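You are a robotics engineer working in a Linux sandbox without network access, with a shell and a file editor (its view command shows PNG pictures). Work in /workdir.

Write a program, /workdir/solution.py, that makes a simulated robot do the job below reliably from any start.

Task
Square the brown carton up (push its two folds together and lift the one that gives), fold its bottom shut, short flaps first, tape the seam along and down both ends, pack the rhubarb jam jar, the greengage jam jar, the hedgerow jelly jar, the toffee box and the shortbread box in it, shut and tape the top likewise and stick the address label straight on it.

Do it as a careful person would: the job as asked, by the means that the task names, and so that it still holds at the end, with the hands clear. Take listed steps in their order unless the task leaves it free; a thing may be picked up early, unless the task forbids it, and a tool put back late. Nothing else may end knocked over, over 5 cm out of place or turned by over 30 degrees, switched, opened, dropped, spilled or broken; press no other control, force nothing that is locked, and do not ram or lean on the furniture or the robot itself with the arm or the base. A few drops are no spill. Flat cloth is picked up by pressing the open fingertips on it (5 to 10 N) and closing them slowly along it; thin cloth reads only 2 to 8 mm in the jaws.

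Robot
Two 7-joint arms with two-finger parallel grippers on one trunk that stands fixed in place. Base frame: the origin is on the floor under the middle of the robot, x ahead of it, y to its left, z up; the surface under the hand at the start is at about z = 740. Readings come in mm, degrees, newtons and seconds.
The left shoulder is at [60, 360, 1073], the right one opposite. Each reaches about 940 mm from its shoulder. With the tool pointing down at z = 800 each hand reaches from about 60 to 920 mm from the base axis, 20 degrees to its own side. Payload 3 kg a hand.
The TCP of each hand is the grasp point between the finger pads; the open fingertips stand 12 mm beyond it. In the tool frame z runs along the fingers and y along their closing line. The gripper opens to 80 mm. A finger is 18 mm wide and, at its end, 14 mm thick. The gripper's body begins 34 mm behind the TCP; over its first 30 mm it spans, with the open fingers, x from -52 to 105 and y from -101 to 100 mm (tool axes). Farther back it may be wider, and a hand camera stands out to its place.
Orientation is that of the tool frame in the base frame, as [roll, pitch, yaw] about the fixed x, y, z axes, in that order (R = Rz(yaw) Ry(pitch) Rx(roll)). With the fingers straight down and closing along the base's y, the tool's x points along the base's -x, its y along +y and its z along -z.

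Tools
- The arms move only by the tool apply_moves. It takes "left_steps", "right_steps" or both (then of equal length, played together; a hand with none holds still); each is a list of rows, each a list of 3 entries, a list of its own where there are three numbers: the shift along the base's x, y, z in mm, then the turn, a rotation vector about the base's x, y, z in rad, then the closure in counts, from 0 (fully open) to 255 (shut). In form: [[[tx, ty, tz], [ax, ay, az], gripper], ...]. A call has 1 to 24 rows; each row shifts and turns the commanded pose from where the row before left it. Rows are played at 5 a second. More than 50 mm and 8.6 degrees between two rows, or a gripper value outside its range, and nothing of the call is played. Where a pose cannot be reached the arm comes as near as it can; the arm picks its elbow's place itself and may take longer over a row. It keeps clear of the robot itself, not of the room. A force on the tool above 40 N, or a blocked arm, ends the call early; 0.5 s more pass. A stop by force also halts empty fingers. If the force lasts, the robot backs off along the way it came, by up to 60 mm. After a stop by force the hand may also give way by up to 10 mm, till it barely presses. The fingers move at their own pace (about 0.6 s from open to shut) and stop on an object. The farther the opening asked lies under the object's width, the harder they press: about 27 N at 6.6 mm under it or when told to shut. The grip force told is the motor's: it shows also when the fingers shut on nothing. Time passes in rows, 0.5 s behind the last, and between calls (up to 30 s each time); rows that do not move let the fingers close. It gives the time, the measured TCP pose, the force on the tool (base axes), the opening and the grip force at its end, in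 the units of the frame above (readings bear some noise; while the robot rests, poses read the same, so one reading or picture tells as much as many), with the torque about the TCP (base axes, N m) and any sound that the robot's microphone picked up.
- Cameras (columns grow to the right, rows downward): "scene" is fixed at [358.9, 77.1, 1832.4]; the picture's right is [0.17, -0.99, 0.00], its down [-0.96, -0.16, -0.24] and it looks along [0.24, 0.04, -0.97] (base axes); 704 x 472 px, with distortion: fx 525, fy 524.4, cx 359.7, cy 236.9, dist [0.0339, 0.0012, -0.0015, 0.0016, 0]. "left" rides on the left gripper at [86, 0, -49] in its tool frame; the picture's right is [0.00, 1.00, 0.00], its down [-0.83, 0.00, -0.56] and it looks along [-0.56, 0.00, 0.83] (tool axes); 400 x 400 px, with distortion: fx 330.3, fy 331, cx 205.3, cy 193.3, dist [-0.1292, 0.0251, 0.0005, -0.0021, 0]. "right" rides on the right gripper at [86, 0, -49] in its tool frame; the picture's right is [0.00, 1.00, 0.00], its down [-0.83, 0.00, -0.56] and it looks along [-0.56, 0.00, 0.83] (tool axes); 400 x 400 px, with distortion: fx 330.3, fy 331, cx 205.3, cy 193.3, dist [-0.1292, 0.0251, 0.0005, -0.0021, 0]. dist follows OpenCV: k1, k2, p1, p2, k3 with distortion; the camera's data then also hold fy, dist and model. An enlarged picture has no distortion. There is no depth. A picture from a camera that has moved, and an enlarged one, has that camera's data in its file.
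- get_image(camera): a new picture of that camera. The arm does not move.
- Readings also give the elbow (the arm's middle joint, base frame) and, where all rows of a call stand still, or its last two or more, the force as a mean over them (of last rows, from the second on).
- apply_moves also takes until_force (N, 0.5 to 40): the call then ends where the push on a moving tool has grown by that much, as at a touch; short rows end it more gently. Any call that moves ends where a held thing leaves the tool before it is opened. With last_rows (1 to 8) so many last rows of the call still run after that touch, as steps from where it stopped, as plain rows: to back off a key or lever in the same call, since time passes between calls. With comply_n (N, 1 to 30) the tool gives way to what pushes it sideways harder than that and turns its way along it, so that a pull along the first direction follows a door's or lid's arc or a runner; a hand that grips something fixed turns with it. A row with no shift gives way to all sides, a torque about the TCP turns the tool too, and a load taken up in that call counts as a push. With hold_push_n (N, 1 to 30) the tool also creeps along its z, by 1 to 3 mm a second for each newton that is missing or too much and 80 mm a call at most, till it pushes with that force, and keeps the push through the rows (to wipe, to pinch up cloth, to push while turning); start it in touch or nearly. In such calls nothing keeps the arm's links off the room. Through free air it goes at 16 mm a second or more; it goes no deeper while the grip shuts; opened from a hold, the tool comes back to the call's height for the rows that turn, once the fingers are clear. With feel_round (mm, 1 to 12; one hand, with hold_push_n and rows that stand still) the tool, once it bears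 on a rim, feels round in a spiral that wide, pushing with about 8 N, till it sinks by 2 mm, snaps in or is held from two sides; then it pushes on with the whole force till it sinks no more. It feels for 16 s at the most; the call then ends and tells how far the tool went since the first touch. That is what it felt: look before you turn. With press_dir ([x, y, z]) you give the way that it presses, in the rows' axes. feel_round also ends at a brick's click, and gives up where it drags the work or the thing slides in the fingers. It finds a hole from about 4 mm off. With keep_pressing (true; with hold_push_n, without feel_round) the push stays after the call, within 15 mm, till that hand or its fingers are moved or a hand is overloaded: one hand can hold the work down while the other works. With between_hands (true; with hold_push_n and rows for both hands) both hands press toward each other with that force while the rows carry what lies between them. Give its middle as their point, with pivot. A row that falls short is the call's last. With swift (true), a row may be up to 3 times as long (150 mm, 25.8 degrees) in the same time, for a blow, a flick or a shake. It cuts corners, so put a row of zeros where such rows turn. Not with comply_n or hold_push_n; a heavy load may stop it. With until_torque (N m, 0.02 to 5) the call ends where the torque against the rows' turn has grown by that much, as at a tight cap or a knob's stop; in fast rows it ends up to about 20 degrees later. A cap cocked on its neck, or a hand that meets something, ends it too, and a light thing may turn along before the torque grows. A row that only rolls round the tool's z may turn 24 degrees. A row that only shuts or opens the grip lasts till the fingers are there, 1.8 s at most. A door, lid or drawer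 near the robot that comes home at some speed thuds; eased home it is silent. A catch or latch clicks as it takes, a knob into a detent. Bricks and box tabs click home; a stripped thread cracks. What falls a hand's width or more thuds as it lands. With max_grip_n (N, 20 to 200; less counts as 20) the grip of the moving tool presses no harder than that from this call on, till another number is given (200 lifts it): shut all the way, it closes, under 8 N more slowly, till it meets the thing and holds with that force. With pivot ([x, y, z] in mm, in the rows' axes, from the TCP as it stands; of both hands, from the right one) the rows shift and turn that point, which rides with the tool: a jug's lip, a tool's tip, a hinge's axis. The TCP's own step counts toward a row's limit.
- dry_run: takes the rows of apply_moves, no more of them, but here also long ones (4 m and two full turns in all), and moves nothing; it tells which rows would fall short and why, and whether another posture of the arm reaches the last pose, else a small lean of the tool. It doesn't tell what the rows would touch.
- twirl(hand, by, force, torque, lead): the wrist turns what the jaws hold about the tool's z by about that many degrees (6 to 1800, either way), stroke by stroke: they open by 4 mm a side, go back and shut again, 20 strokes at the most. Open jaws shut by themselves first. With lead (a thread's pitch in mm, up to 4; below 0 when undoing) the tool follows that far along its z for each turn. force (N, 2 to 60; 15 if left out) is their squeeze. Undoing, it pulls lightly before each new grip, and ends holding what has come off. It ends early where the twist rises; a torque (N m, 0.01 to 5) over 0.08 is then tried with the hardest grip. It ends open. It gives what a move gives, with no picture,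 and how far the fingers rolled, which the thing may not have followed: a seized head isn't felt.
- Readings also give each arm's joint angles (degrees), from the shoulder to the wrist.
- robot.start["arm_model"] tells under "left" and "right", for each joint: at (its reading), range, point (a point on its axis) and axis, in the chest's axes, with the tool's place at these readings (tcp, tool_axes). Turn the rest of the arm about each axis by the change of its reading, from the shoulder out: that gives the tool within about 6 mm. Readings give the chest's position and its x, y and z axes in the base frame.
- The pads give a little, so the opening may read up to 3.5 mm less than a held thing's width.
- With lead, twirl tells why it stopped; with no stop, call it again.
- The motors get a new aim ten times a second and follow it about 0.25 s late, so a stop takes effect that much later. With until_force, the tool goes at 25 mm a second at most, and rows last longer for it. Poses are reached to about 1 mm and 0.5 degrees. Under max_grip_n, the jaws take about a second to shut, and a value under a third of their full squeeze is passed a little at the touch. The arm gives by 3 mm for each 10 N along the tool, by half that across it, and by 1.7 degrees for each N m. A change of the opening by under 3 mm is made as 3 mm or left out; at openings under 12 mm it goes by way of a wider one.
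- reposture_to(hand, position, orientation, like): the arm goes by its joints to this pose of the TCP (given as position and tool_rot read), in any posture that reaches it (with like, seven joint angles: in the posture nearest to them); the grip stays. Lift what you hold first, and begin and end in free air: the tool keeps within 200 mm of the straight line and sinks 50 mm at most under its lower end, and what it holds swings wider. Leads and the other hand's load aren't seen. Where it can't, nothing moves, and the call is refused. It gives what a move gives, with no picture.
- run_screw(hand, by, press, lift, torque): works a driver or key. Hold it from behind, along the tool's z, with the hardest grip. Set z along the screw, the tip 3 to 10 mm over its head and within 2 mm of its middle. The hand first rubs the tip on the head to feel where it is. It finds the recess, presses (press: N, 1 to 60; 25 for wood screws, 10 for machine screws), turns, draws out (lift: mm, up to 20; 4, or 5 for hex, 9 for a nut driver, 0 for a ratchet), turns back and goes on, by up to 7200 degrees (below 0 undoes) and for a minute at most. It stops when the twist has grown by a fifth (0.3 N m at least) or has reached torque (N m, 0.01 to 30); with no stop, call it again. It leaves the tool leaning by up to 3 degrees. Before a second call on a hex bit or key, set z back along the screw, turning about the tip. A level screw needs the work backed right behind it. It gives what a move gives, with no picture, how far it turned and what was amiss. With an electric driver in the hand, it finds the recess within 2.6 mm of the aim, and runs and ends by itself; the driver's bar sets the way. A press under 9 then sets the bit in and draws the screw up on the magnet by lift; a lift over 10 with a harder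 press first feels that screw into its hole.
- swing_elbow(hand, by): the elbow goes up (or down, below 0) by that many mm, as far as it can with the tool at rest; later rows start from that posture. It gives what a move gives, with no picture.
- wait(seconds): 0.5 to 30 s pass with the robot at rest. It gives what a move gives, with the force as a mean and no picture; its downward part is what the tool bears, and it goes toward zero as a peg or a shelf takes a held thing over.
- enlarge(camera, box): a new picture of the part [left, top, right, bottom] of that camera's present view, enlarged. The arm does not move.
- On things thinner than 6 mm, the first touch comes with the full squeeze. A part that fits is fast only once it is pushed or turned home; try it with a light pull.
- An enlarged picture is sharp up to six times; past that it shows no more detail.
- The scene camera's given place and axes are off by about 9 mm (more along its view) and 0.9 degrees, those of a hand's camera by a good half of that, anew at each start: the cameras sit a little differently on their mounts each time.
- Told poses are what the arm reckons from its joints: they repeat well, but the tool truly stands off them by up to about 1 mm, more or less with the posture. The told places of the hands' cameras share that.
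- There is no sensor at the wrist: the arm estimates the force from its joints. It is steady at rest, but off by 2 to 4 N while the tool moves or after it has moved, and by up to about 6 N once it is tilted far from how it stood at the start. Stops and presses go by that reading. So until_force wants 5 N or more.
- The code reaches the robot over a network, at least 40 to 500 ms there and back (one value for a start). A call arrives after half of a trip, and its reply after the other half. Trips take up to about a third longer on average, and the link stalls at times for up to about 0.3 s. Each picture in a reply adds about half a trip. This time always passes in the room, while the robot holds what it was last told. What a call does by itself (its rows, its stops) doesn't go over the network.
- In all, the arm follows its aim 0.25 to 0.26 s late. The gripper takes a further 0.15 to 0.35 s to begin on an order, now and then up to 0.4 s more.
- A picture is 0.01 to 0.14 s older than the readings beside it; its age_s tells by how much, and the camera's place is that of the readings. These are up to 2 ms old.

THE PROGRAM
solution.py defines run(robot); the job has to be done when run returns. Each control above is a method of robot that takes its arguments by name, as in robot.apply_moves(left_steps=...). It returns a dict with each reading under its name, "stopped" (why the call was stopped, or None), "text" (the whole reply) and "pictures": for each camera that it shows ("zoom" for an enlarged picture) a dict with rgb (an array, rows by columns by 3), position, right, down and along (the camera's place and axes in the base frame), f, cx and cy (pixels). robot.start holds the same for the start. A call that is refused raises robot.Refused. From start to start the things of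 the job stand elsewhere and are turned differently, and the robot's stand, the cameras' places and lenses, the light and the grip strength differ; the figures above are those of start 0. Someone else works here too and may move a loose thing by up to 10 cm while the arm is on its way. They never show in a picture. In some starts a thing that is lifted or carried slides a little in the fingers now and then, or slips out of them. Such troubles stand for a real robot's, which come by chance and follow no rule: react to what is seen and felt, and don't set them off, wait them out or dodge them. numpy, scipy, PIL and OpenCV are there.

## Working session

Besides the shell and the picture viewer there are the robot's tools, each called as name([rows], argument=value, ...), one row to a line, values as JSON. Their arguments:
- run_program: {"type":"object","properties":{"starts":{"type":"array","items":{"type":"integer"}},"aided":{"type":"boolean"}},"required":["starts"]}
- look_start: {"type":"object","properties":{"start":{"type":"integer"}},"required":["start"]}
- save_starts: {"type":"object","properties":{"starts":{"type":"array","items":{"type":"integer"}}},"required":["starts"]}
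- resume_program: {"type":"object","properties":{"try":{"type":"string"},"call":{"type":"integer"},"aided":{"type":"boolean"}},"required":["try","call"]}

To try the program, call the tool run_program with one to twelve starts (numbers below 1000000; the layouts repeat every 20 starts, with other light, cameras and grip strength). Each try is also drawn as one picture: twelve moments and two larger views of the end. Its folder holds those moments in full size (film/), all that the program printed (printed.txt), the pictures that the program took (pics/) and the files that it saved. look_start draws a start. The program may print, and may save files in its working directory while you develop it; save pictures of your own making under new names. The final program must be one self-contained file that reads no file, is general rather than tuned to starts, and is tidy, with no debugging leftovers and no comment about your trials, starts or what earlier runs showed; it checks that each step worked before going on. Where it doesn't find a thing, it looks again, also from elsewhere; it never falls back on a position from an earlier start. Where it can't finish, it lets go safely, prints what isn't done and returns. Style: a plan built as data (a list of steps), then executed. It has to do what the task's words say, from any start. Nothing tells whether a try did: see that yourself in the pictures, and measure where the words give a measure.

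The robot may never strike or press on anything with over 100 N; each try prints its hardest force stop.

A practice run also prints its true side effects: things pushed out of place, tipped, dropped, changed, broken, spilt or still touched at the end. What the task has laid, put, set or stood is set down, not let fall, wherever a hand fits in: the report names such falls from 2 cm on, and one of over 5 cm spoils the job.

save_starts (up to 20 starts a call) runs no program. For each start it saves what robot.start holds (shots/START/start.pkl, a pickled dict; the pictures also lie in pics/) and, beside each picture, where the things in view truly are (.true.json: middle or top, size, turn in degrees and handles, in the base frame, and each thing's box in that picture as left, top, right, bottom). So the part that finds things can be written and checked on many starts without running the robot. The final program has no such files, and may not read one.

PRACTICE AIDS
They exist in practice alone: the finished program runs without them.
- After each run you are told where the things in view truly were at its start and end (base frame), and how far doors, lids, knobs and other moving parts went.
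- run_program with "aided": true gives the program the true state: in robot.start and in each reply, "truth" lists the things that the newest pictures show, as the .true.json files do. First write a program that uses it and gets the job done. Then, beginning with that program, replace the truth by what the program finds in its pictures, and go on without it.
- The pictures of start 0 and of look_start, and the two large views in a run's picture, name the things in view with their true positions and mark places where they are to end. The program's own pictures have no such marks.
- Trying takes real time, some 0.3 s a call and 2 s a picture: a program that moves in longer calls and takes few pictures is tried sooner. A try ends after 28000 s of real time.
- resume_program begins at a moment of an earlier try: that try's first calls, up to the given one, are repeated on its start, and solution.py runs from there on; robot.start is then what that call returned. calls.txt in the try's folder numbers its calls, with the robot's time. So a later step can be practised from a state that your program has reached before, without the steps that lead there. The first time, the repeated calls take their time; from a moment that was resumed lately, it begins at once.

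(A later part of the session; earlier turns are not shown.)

```bash
cd /workdir; ls; wc -l src/*.py
```

```text
data
dev
pics
runs
shots
solution.py
src
src_bak_2110
src_bak_2240
start0
tools
view
   96 src/10_head.py
  112 src/20_things.py
  227 src/30_vision.py
  178 src/40_arms.py
  149 src/50_find.py
  236 src/55_goods.py
  335 src/60_carton.py
  308 src/70_tape.py
   93 src/80_plan.py
   95 src/9_dev.py
 1829 total
```

```bash
cd /workdir; cat src/10_head.py src/20_things.py src/30_vision.py
```

```text
"""Make up a flat carton, pack five goods in it, tape it shut and label it.

All things are found with the two hand cameras, which are first calibrated on the
outline of the flat carton. Lengths are in mm, angles in degrees, forces in N.
Heights count from the table top, and a *place* is (x, y, yaw) on the table.
"""
import contextlib
import itertools
from collections import namedtuple

import cv2
import numpy as np
from scipy.optimize import least_squares
from scipy.spatial import cKDTree
from scipy.spatial.transform import Rotation
from scipy.stats import theilslopes

# ------------------------------------------------------------------ geometry

X, Y, Z = np.eye(3)
TABLE = 740.0 * Z                           # the table top over the floor
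HANDS = ("left", "right")
SIDE = {"left": 1, "right": -1}


class Trouble(Exception):
    """A step did not work."""


def unit(v):
    return np.asarray(v, float) / np.linalg.norm(v)


def turn(axis, degrees):
    return Rotation.from_rotvec(unit(axis) * np.radians(degrees)).as_matrix()


def sin(degrees):
    return np.sin(np.radians(degrees))


def cos(degrees):
    return np.cos(np.radians(degrees))


def wrap(angle, period=360):
    return (angle + period / 2) % period - period / 2


def frame(z, x=None, y=None):
    """Tool axes from the fingers' direction and a hint for one other axis."""
    z = unit(z)
    y = unit(np.cross(z, x)) if y is None else unit(y - z * np.dot(y, z))
    return np.column_stack([np.cross(y, z), y, z])


def down(yaw=0.0):
    """Fingers straight down; at yaw 0 they close along y and the camera faces outward."""
    return turn(Z, yaw) @ frame(-Z, x=-X)


def world(place, points):
    """Points given in the frame of a place, in the base frame."""
    return np.asarray(points, float) @ turn(Z, place[2]).T + [place[0], place[1], 0]


def beside(place, left):
    """The place that lies this far to the left of a place."""
    return np.array([*world(place, left * Y)[:2], place[2]])


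def local(place, points):
    return (np.asarray(points, float) - [place[0], place[1], 0]) @ turn(Z, place[2])


def lattice(*axes):
    """All combinations of the given coordinates, one per row."""
    grids = np.meshgrid(*axes, indexing="ij")
    return np.column_stack([g.ravel() for g in grids]).astype(float)


def span(low, high, step):
    return np.linspace(low, high, int(round(abs(high - low) / step)) + 1)


def ring(radius, heights, centre=(0, 0), count=24):
    angles, z = lattice(np.arange(count) * 360 / count, heights).T
    return np.column_stack([centre[0] + radius * cos(angles), centre[1] + radius * sin(angles), z])


def border(half_x, half_y, height, step=15):
    """Points round a level rectangle."""
    return np.vstack([lattice(span(-half_x, half_x, step), [-half_y, half_y], [height]),
                      lattice([-half_x, half_x], span(-half_y, half_y, step), [height])])


# ------------------------------------------------------------------ the things

# The carton: half sizes to the middle of the walls and to their outsides.
CARD, FLAP, WALL = 3.5, 80.0, 101.0
HALF_L, HALF_W = 117.0, 81.7
OUTER_L, OUTER_W = 118.5, 83.5
TUBE = 131.0                                # half length of the open tube
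BOTTOM_UP, UPRIGHT = 182.0, 103.0           # height of the long flaps' hinges in either stance
SHORT_DROP = 4.0                            # the short flaps' hinges lie this much lower
FEEDER = 75.0                               # height of the label's feeder

# colour: what it looks like; solids: convex parts as corner lists, for any extra parameters;
# rim: outline edges count from this height up; on, off: points that show the colour or not;
# yaws: the turns worth trying; extras: what the extra parameters are expected to be.
Shape = namedtuple("Shape", "colour solids rim on off yaws extras", defaults=[()])


def flat_carton():
    """The flat carton round its middle; the long wall of the lower layer is on the left."""
    solids = [lattice([-TUBE, TUBE], [-31.5, 191.5], [0, 3.5]),
              lattice([-TUBE, TUBE], [-191, 31.5], [9, 12.5]),
              lattice([-127.5, 127.5], [38.5, 191.5], [6.5, 10]),
              lattice([-127.5, 127.5], [-191, -38.5], [2.5, 6]),
              lattice([-50, 50], [-195, 195], [3, 10])]
    on = np.vstack([border(120, 185, 10, 30), border(60, 100, 10, 60)])
    return Shape("card", lambda: solids, 0, on, border(142, 206, 10, 30), span(-90, 85, 5))


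def lying_tube(expected):
    """The opened carton round the middle of its lower wall; the parameter is the angle of the short walls."""
    def upper_wall(angle):
        return np.array([0, -2 * HALF_W * cos(angle), 2 * HALF_W * sin(angle) + CARD / 2])

    def solids(angle):
        top = upper_wall(angle)
        edges = [lattice([-127, 127], [side * 115.5, side * OUTER_L], [0]) for side in (1, -1)]
        wall = lattice([-TUBE, TUBE], [-112.5, 112.5], [-CARD / 2, CARD / 2])
        return [wall + CARD / 2 * Z, wall + top] + [np.vstack([edge + 6 * Z, edge + top - 4 * Z]) for edge in edges]

    top = upper_wall(expected)
    on = np.vstack([border(120, 104, 0, 30) + top, border(120, 104, 3, 30)])
    return Shape("card", solids, 0, on, border(160, 145 - top[1] / 2, 0, 30) + top * [0, 0.5, 1], span(-30, 30, 5), [expected])


def standing_carton(hinge, angles):
    """The carton with its upper flaps (far, near, left, right) folded inward by these angles."""
    def solids(*flaps):
        parts = [lattice([-OUTER_L, OUTER_L], [-OUTER_W, OUTER_W], [3, hinge - 2])]
        hinges = [(X, HALF_L, 77.5, hinge - SHORT_DROP), (-X, HALF_L, 77.5, hinge - SHORT_DROP),
                  (Y, HALF_W, 112.5, hinge), (-Y, HALF_W, 112.5, hinge)]
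        for (out, half, width, height), angle in zip(hinges, flaps):
            axes = np.array([Z * cos(angle) - out * sin(angle), np.cross(Z, out), out * cos(angle) + Z * sin(angle)])
            parts.append(lattice([0, FLAP], [-width, width], [-CARD / 2, CARD / 2]) @ axes + out * half + Z * height)
        return parts
    on = np.vstack([border(110, 75, 8, 30), border(110, 75, hinge - 5, 30)]
                   + [0.85 * part + 0.15 * part.mean(0) for part in solids(*angles)[1:]])
    return Shape("card", solids, 0, on, border(220, 190, hinge, 40), span(-30, 30, 5), angles)


def jar():
    on = np.vstack([ring(19, [62], count=12), ring(9, [62], count=4)])
    return Shape("gold", lambda: [ring(22.7, [52, 62])], 61, on, ring(32, [62], count=16), [0])


def packet(colour, half, height):
    solid = lattice([-half, half], [-20, 20], [0, height])
    on = lattice(span(5 - half, half - 5, 10), [-14, -6, 6, 14], [height])
    return Shape(colour, lambda: [solid], height - 1, on, border(half + 7, 27, height), span(-90, 80, 10))


def tape_gun():
    """The gun on its side: x runs along the handle to the nose, the roll lies toward +y."""
    solids = [lattice([-152, -21], [-26.5, -5.5], [12, 46]), ring(38, [54, 55], (38.5, 11))]
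    on = np.vstack([lattice(span(-145, -30, 8), [-16], [46]), ring(28, [55], (38.5, 11), 16)])
    off = np.vstack([lattice(span(-145, -30, 16), [-40, 8], [46]), ring(47, [55], (38.5, 11), 16)])
    return Shape("red", lambda: solids, 0, on, off, span(-180, 174, 6))


def address_label(height):
    solid = lattice([-57, 57], [-38, 38], [height])
    return Shape("white", lambda: [solid], 0, border(53, 34, height, 8), border(62, 43, height, 8), span(-24, 24, 3))


def label_feeder():
    """The feeder, known by the dark top that shows round the label; the origin is the label's middle."""
    on = np.vstack([lattice(span(-20, 75, 12), [-50, 50], [FEEDER]), lattice([66, 78], span(-48, 48, 12), [FEEDER])])
    off = np.vstack([lattice(span(-50, 50, 12), [-33, 0, 33], [FEEDER]), lattice([98], span(-60, 60, 15), [FEEDER])])
    return Shape("dark", None, 0, on, off, span(-30, 30, 6))


def leaflet():
    """The leaning leaflet, known by its drawings; the origin is the middle of its front edge."""
    def sheet(points):
        return np.array([[up * cos(63), across, up * sin(63)] for across, up in points])
    drawings = [(y + dy, 48 + up) for y in (102, -103) for dy, up in ((-28, 0), (28, 0), (0, 24))]
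    drawings += [(y + dy, 140) for y in (150, 50, -50) for dy in (-18, 18)]
    drawings += [(y, 228) for y in (150, 50, -50, -150)]
    paper = [(y, 45) for y in (-190, -170, -35, 0, 35, 170, 190)] + [(y, 140) for y in (-180, -150, -120)]
    paper += [(y, up) for y in (-100, 0, 100) for up in (0, 98, 185)]
    return Shape("ink", None, 0, sheet(drawings), sheet(paper), span(-24, 24, 3))


# tint: the colour of a jar's jam; half: half length; width: what the fingers span; slot: its place in
# the carton; offset: how far off its middle a box is taken, so that the finger goes between two jars.
Good = namedtuple("Good", "name shape tint height half width slot offset")
GOODS = [Good("rhubarb jam jar", jar(), (0.36, -0.04), 62, 25, 50, (-66, 24), 0),
         Good("greengage jam jar", jar(), (-0.05, 0.30), 62, 25, 50, (66, 24), 0),
         Good("hedgerow jelly jar", jar(), (0.06, -0.03), 62, 25, 50, (0, 24), 0),
         Good("toffee box", packet("blue", 30, 60), None, 60, 30, 40, (-47, -28), 14),
         Good("shortbread box", packet("yellow", 40, 55), None, 55, 40, 40, (46, -28), 13)]


# ------------------------------------------------------------------ vision

# Ranges of log(red / green) and log(green / blue) after white balance, and the mix of the
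# channels that drops at the thing's outline.
COLOURS = {"card": ((0.10, 0.29), (0.09, 0.44), (1, 0, -1)),
           "brown": ((0.10, 0.50), (0.09, 0.80), None),
           "ink": ((0.07, 0.80), (0.07, 1.00), (1, 0, -1)),
           "gold": ((0.00, 0.19), (0.30, 0.72), (0.4, 0.6, -1)),
           "yellow": ((0.08, 0.30), (0.66, 1.60), (0.4, 0.6, -1)),
           "blue": ((-0.70, -0.14), (-0.80, -0.26), (-1, 0, 1)),
           "red": ((0.33, 1.60), (-0.20, 0.20), (1, -1.8, 0.8)),
           "dark": ((-0.18, 0.01), (-0.22, -0.04), None),
           "white": ((-0.07, 0.07), (-0.09, 0.10), (0.3, 0.4, 0.3))}
CANVAS, MIDDLE = 440, 220.0


def white_balance(rgb):
    """Channel gains that make the table top, the largest bright and even patch, grey."""
    image = cv2.GaussianBlur(rgb.astype(np.float32), (0, 0), 1.5)
    level, kernel = image.min(2), np.ones((9, 9))
    even = cv2.morphologyEx(level, cv2.MORPH_GRADIENT, kernel) < 0.1 * level
    bright = even & (level > np.percentile(level, 70))
    unclipped = bright & (image.max(2) < 245)
    grey = np.median(image[unclipped if unclipped.sum() > 2000 else bright], axis=0)
    return grey.mean() / grey


class View:
    """A hand camera's picture, freed of distortion, and where it was taken from."""

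    def __init__(self, hand, picture, tool, opening, gains, mount_error):
        self.hand, self.focal, self.mount_error = hand, picture["f"], mount_error
        self.origin = picture["position"] - TABLE
        self.axes = np.column_stack([picture["right"], picture["down"], picture["along"]])
        lens = np.array([[picture["f"], 0, picture["cx"]], [0, picture["fy"], picture["cy"]], [0, 0, 1]])
        ideal = np.array([[self.focal, 0, MIDDLE], [0, self.focal, MIDDLE], [0, 0, 1]])
        u, v = cv2.initUndistortRectifyMap(lens, np.array(picture["dist"], float), None, ideal,
                                           (CANVAS, CANVAS), cv2.CV_32FC1)
        raw = cv2.remap(picture["rgb"].astype(np.float32), u, v, cv2.INTER_LINEAR, borderMode=cv2.BORDER_REPLICATE)
        self.glare = raw.max(2) > 247
        self.image = cv2.GaussianBlur(raw * np.float32(gains), (0, 0), 0.6)
        self.level = self.image.mean(2) / np.percentile(self.image.mean(2), 85)
        rows, columns = picture["rgb"].shape[:2]
        self.clear = np.float32((u > 1) & (v > 1) & (u < columns - 2) & (v < rows - 2))
        self.clear[[0, -1]] = self.clear[:, [0, -1]] = 0
        for side in (1, -1):
            finger = np.vstack([lattice([-13, 13], [opening / 2 - 3, opening / 2 + 19], [15]),
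                                lattice([-15, 15], [opening / 2 - 3, opening / 2 + 31], [-22, -34])])
            corners = self.project(finger * [1, side, 1] @ tool[1].T + tool[0])
            cv2.fillConvexPoly(self.clear, cv2.convexHull(np.int32(corners)), 0)
        self.masks = {}

    def project(self, points, error=None):
        error = self.mount_error[self.hand] if error is None else error
        seen = ((points - self.origin) @ self.axes - error[:3]) @ Rotation.from_rotvec(error[3:], True).as_matrix()
        return MIDDLE + self.focal * seen[..., :2] / np.maximum(seen[..., 2:], 1)

    def mask(self, colour):
        if colour not in self.masks:
            logs = np.log(cv2.GaussianBlur(self.image, (0, 0), 0.6) + 4)
            (a0, a1), (b0, b1), _ = COLOURS[colour]
            a, b = logs[..., 0] - logs[..., 1], logs[..., 1] - logs[..., 2]
            mask = (a > a0) & (a < a1) & (b > b0) & (b < b1)
            if colour == "gold":
                mask |= self.gleam(mask | (self.glare & (b > 0.1)))
            if colour == "white":
                mask = mask & (self.level > 0.5) | self.glare
            if colour == "dark":
                mask &= self.level < 0.62
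            self.masks[colour] = np.float32(mask)
        return self.masks[colour]

    def gleam(self, gold):
        """Glare on the lids: small overexposed patches that are mostly ringed with gold."""
        count, labels = cv2.connectedComponents(np.uint8(self.glare))
        rims = cv2.dilate(np.float32(labels), np.ones((5, 5))).astype(int) * ~self.glare
        ringed = np.bincount(rims[gold], minlength=count) > 0.4 * np.bincount(rims.ravel(), minlength=count)
        ringed[0] = False
        return cv2.morphologyEx(np.uint8(ringed[labels] | gold), cv2.MORPH_CLOSE, np.ones((3, 3))) > 0


def pick(image, pixels):
    """Values of an image at the nearest pixels; those outside read as its edge."""
    index = np.clip(np.rint(pixels).astype(int), 0, CANVAS - 1)
    return image[index[..., 1], index[..., 0]]


def share(views, colour, points):
    """The part of the points (last axis but one) that shows the colour, and the part in sight."""
    hits = seen = 0
    for view in views:
        pixels = view.project(points)
        clear = pick(view.clear, pixels)
        hits, seen = hits + clear * pick(view.mask(colour), pixels), seen + clear
    in_sight = (seen > 0).sum(-1)
    return (hits / np.maximum(seen, 1)).sum(-1) / np.maximum(in_sight, 0.7 * points.shape[-2]), in_sight / points.shape[-2]


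def search(views, shape, spots, yaws=None):
    """The place, out of these spots and yaws, where the shape matches best, and its score."""
    best = (-np.inf, None)
    shifts = np.column_stack([spots, np.zeros(len(spots))])[:, None]
    for yaw in shape.yaws if yaws is None else yaws:
        on = share(views, shape.colour, world((0, 0, yaw), shape.on) + shifts)[0]
        likely = np.argsort(-on)[:200]
        score = on[likely] - 0.6 * share(views, shape.colour, world((0, 0, yaw), shape.off) + shifts[likely])[0]
        if score.max() > best[0]:
            best = (score.max(), np.append(spots[likely[score.argmax()]], yaw))
    return best[1], best[0]


def around(centre, reach, step):
    return lattice(span(-reach, reach, step), span(-reach, reach, step)) + np.asarray(centre)[:2]


def silhouette(view, solids, error=None):
    cover = np.zeros((CANVAS, CANVAS), np.uint8)
    for solid in solids:
        pixels = np.clip(view.project(solid, error), -3000, 3000)
        cv2.fillConvexPoly(cover, cv2.convexHull(np.int32(np.rint(pixels * 16))), 1, shift=4)
    return cover


def card_coverage(views, solids):
    """The pixels of card that the solids cover, less those that are no card, not even in deep shadow."""
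    return sum((silhouette(view, solids) * view.clear
                * (view.mask("card") - (1 - view.mask("brown")) * (view.level > 0.25))).sum() for view in views)


def outline(view, solids, lowest, error):
    """Points on the outline of the solids, as mixes of two corners, with outward image normals."""
    corners, first, found = np.vstack(solids), 0, []
    for solid in solids:
        own = np.clip(view.project(solid, error), -3000, 3000)
        hull = cv2.convexHull(np.float32(own), returnPoints=False).ravel()
        for i, j in zip(hull, np.roll(hull, 1)):
            edge = own[j] - own[i]
            length = np.linalg.norm(edge)
            if min(solid[i, 2], solid[j, 2]) >= lowest and length > 1:
                normal = np.array([edge[1], -edge[0]]) / length
                normal *= np.sign(normal @ (own[i] - own.mean(0)))
                count = max(1, int(length / 5))
                found += [(first + i, first + j, (k + 0.5) / count, *normal) for k in range(count)]
        first += len(solid)
    found = np.array(found).reshape(-1, 5)
    mix = np.zeros((len(found), len(corners)))
    for column, weight in ((0, 1 - found[:, 2]), (1, found[:, 2])):
        mix[np.arange(len(found)), found[:, column].astype(int)] = weight
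    normals, spots = found[:, 3:], view.project(mix @ corners, error)
    keep = (pick(silhouette(view, solids, error), spots + 2.5 * normals) == 0) & (pick(view.clear, spots) > 0)
    return mix[keep], spots[keep], normals[keep]


def edge_offsets(view, colour, spots, normals, reach):
    """How far along each normal the colour ends (NaN where it does not), in pixels."""
    steps = np.arange(-reach - 3, reach + 3.25, 0.5)
    probes = np.float32(spots[:, None] + steps[:, None] * normals[:, None])

    def profile(image):
        return cv2.remap(image, probes[..., 0], probes[..., 1], cv2.INTER_LINEAR)

    signal = profile(view.image @ np.float32(COLOURS[colour][2]))
    mask, clear = profile(view.mask(colour)), profile(view.clear)
    drop = signal[:, 4:-8] - signal[:, 8:-4]
    valid = (mask[:, :-12] > 0.5) & (clear[:, :-12] * clear[:, 12:] > 0.99) & (drop > 5)
    if colour != "white":
        valid &= mask[:, 12:] < 0.5
    offsets = steps[6:-6]
    peak = (drop * valid * (1 - 0.5 * (offsets / reach) ** 2)).argmax(1)
    near = np.abs(offsets - offsets[peak][:, None]) <= 1.5
    weight = near * np.maximum(drop - 0.5 * drop[np.arange(len(peak)), peak][:, None], 0)
    return np.where(valid.any(1), (weight * offsets).sum(1) / (weight.sum(1) + 1e-9), np.nan)


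def fit(views, shape, guess, spread, reaches=(10, 5, 2.5), calibrate=False):
    """Lay the shape's outline on the edges in the pictures.

    The parameters are a place and what else the shape takes; with calibrate, the cameras'
    mounting errors follow. Returns them and, for each view, the matched part of the outline.
    """
    size = len(guess)
    prior, spread = np.array(guess, float), np.array(spread, float)
    if calibrate:
        prior, spread = np.r_[prior, np.zeros(12)], np.r_[spread, np.tile([5, 5, 10, 0.6, 0.6, 0.6], 2)]

    def solids(values):
        return [world(values, solid) for solid in shape.solids(*values[3:size])]

    def error(view, values):
        return values[size:].reshape(2, 6)[HANDS.index(view.hand)] if calibrate else None

    def misses(values, matches):
        corners = np.vstack(solids(values))
        return [((view.project(mix @ corners, error(view, values)) - edges) * normals).sum(1)
                for view, mix, edges, normals, _ in matches]

    values = prior.copy()
    for reach in reaches:
        matches = []
        for view in views:
            mix, spots, normals = outline(view, solids(values), shape.rim, error(view, values))
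            offsets = edge_offsets(view, shape.colour, spots, normals, reach) if len(spots) else np.zeros(0)
            hit = ~np.isnan(offsets)
            matches.append((view, mix[hit], (spots + offsets[:, None] * normals)[hit], normals[hit], len(spots)))
        scale = reach / 5
        values = least_squares(lambda v: np.concatenate(misses(v, matches) + [0.3 * (v - prior) / spread]),
                               values, bounds=(prior - 3 * spread, prior + 3 * spread), x_scale=spread,
                               loss="cauchy", f_scale=scale, max_nfev=25).x
    return values, np.array([(np.abs(miss) < 1.5).sum() / max(match[4], 8)
                             for miss, match in zip(misses(values, matches), matches)])


def table_edges(views):
    """The x of the table's front edge and the y of its left edge: where the pale top meets the floor."""
    xs, ys = span(160, 760, 4), span(-320, 720, 4)
    pale = 0
    for view in views:
        top = cv2.morphologyEx(view.mask("white"), cv2.MORPH_OPEN, np.ones((7, 7)))
        pale = np.maximum(pale, pick(top * view.clear, view.project(lattice(xs, ys, [0]))))
    pale = pale.reshape(len(xs), len(ys))
    rows = np.flatnonzero(np.convolve(pale.mean(1) > 0.15, np.ones(8), "valid") == 8)
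    if not len(rows):
        return None
    columns = np.flatnonzero(np.convolve(pale[rows[0]:].mean(0) > 0.3, np.ones(4), "valid") == 4)
    return (xs[rows[0]], ys[columns[-1] + 3]) if len(columns) else None
```

```bash
cd /workdir; cat src/40_arms.py
```

```text
# ------------------------------------------------------------------ the arms

Pose = namedtuple("Pose", "p R opening")
SHUT, OPEN = 0, 80
CAMERA, CAMERA_SLOPE = np.array([86.0, 0, -49]), 34.1


class Slipped(Trouble):
    """The held thing has left the fingers."""


class Touched(Trouble):
    """A guarded move has met something."""


def at(place, pose):
    """A pose given in the frame of a place, in the base frame."""
    return Pose(world(place, pose.p), turn(Z, place[2]) @ pose.R, pose.opening)


def moved(pose, shift):
    return pose._replace(p=pose.p + shift)


def backed(pose, distance):
    return moved(pose, -distance * pose.R[:, 2])


def raised(pose, height):
    return moved(pose, Z * max(height - pose.p[2], 0))


def opened(pose, opening):
    return pose._replace(opening=opening)


def camera_pose(target, azimuth, slope, distance):
    """The hand camera looks at the target toward the azimuth, by the slope off straight down."""
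    along = turn(Z, azimuth) @ [sin(slope), 0, -cos(slope)]
    R = turn(Z, azimuth) @ turn(Y, CAMERA_SLOPE - slope) @ down()
    return Pose(target - distance * along - R @ CAMERA, R, OPEN)


def aside(hand):
    """A pose high over the hand's own side of the table."""
    return Pose(np.array([450.0, SIDE[hand] * 400, 370]), down(-45 * SIDE[hand]), OPEN)


def heading(hand, pose):
    """The yaw of a hand that points roughly down, counted within the range of its wrist."""
    middle = -45 * SIDE[hand]
    return middle + wrap(np.degrees(np.arctan2(-pose.R[1, 0], -pose.R[0, 0])) - middle)


def reachable(hand, pose, spare=3):
    """Whether the arm reaches a pose that points roughly down, with this much to spare."""
    x, y, z = backed(pose, 210).p + TABLE - [60, 360 * SIDE[hand], 1073]
    roll = SIDE[hand] * (heading(hand, pose) - np.degrees(np.arctan2(y, x)))
    return abs(np.hypot(np.hypot(x, y) - 88, z) - 450) < 253 - spare and abs(roll + 45) < 148 - spare


def clearance(pose, points, load=None):
    """The room between the points and a hand that comes in along its fingers, with its load (radius, depth)."""
    x, y, z = ((points - pose.p) @ pose.R).T
    half = pose.opening / 2
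    parts = [(-9, 9, half + 17, 12), (-10, 10, half + 22, 4), (-13, 13, half + 27, -9),
             (-28, 28, 101, -34), (-52, 110, 18, -44), (-70, 70, 70, -110)]
    if load:
        parts.append((-load[0], load[0], load[0], load[1]))
    return min(np.max([low - x, x - high, np.abs(y) - wide, z - front], axis=0).min()
               for low, high, wide, front in parts)


class Arms:
    """Moves the hands through lists of poses and keeps track of what each was last told."""

    def __init__(self, robot):
        self.robot, self.reading, self.sounds = robot, dict(robot.start), []
        self.aim = {hand: self.measured(hand) for hand in HANDS}
        self.gains, self.mount_error = {}, {hand: np.zeros(6) for hand in HANDS}

    def measured(self, hand):
        R = Rotation.from_euler("xyz", self.reading[hand + "_tool_rot"], True).as_matrix()
        return Pose(self.reading[hand + "_position"] - TABLE, R, self.reading[hand + "_grip_width"])

    def force(self, hand):
        return np.array(self.reading[hand + "_ft_force"])

    def call(self, control, **arguments):
        try:
            reply = getattr(self.robot, control)(**arguments)
        except self.robot.Refused as refusal:
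            raise Trouble(f"{control} was refused: {refusal}")
        self.reading.update(reply)
        self.sounds += [line for line in reply["text"].splitlines() if line.startswith("heard")]
        return reply

    def settle(self, hands):
        """Take the measured poses as the commanded ones, as the robot does after a stop."""
        for hand in hands:
            self.aim[hand] = opened(self.measured(hand), self.aim[hand].opening)

    def move(self, place=(0, 0, 0), left=(), right=(), step=40, sweep=7, rest=0, **options):
        """Play both paths, given in the frame of the place, together: step and sweep are per row."""
        paths = {hand: [at(place, pose) for pose in path] for hand, path in zip(HANDS, (left, right)) if path}
        tracks = {hand: [self.aim[hand]] for hand in paths}
        for index in range(max(map(len, paths.values()))):
            legs = {hand: (tracks[hand][-1], path[min(index, len(path) - 1)]) for hand, path in paths.items()}
            turns = {hand: Rotation.from_matrix(b.R @ a.R.T).as_rotvec() for hand, (a, b) in legs.items()}
            count = int(np.ceil(max(max(np.linalg.norm(b.p - a.p) / step, 1e-3,
                                        np.degrees(np.linalg.norm(turns[hand])) / sweep)
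                                    for hand, (a, b) in legs.items())))
            for hand, (a, b) in legs.items():
                tracks[hand] += [Pose(a.p + (b.p - a.p) * k, Rotation.from_rotvec(turns[hand] * k).as_matrix() @ a.R,
                                      b.opening) for k in np.arange(1, count + 1) / count]
        tracks = {hand: track + track[-1:] * rest for hand, track in tracks.items()}
        for first in range(0, max(map(len, tracks.values())) - 1, 24):
            self.play({hand: track[first:first + 25] for hand, track in tracks.items()}, options)

    def play(self, tracks, options):
        rows = {hand + "_steps": [[(b.p - a.p).tolist(), Rotation.from_matrix(b.R @ a.R.T).as_rotvec().tolist(),
                                   int(np.clip(round(255 * (1 - b.opening / OPEN)), 0, 255))]
                                  for a, b in zip(track, track[1:])] for hand, track in tracks.items()}
        reply = self.call("apply_moves", **rows, **options)
        self.aim.update({hand: track[-1] for hand, track in tracks.items()})
        if reply["stopped"]:
            self.settle(HANDS)
            reason = reply["stopped"].split(";")[0]
            raise (Slipped if "left the tool" in reason else Touched if "as was asked" in reason else Trouble)(reason)
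        if "out of reach" in reply["text"]:
            self.settle(tracks)
            raise Trouble("a hand fell short of its aim")

    def drive(self, hand, path, place=(0, 0, 0), **options):
        self.move(place, **{hand: path}, **options)

    def both(self, place, pose_of, values, **options):
        """Move both hands through pose_of(side, value) for each of the values."""
        self.move(place, *([pose_of(SIDE[hand], value) for value in values] for hand in HANDS), **options)

    def grip(self, hand, opening, **options):
        self.drive(hand, [opened(self.aim[hand], opening)], **options)
        return self.measured(hand).opening

    def set_down(self, hand, pose):
        """Lower a held thing to the pose, or till it meets the table if it has slid in the fingers."""
        with contextlib.suppress(Touched):
            self.drive(hand, [opened(pose, SHUT)], until_force=10)

    def route(self, hand, goal, height):
        """A way up to the height, across, turning the way that the wrist can, and down to the goal."""
        a, b = raised(self.aim[hand], height), raised(goal, height)
        half_turn = (heading(hand, b) - heading(hand, a)) / 2
        tilt = Rotation.from_matrix(b.R @ (turn(Z, 2 * half_turn) @ a.R).T).as_rotvec()
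        R = turn(Z, -half_turn) @ Rotation.from_rotvec(tilt / 2).as_matrix() @ turn(Z, 2 * half_turn) @ a.R
        return [a, Pose((a.p + b.p) / 2, R, b.opening), b, goal]

    def travel(self, height, place=(0, 0, 0), **goals):
        self.move(**{hand: self.route(hand, at(place, goal), height) for hand, goal in goals.items()})

    def reposture(self, hand, pose, like=None):
        """Go to a pose in free air with the joints like these, or else with the elbow in its ordinary place."""
        self.call("reposture_to", hand=hand, position=(pose.p + TABLE).tolist(),
                  orientation=Rotation.from_matrix(pose.R).as_euler("xyz", True).tolist(),
                  like=like or [0, 0, 0, 130, 0, 50, float(SIDE[hand] * heading(hand, pose))])
        self.settle([hand])

    def wait(self, seconds):
        self.call("wait", seconds=seconds)

    def look(self, hand):
        picture = self.call("get_image", camera=hand)["pictures"][hand]
        if hand not in self.gains:
            self.gains[hand] = white_balance(picture["rgb"])
        tool = self.measured(hand)
        return View(hand, picture, tool, tool.opening, self.gains[hand], self.mount_error)
```

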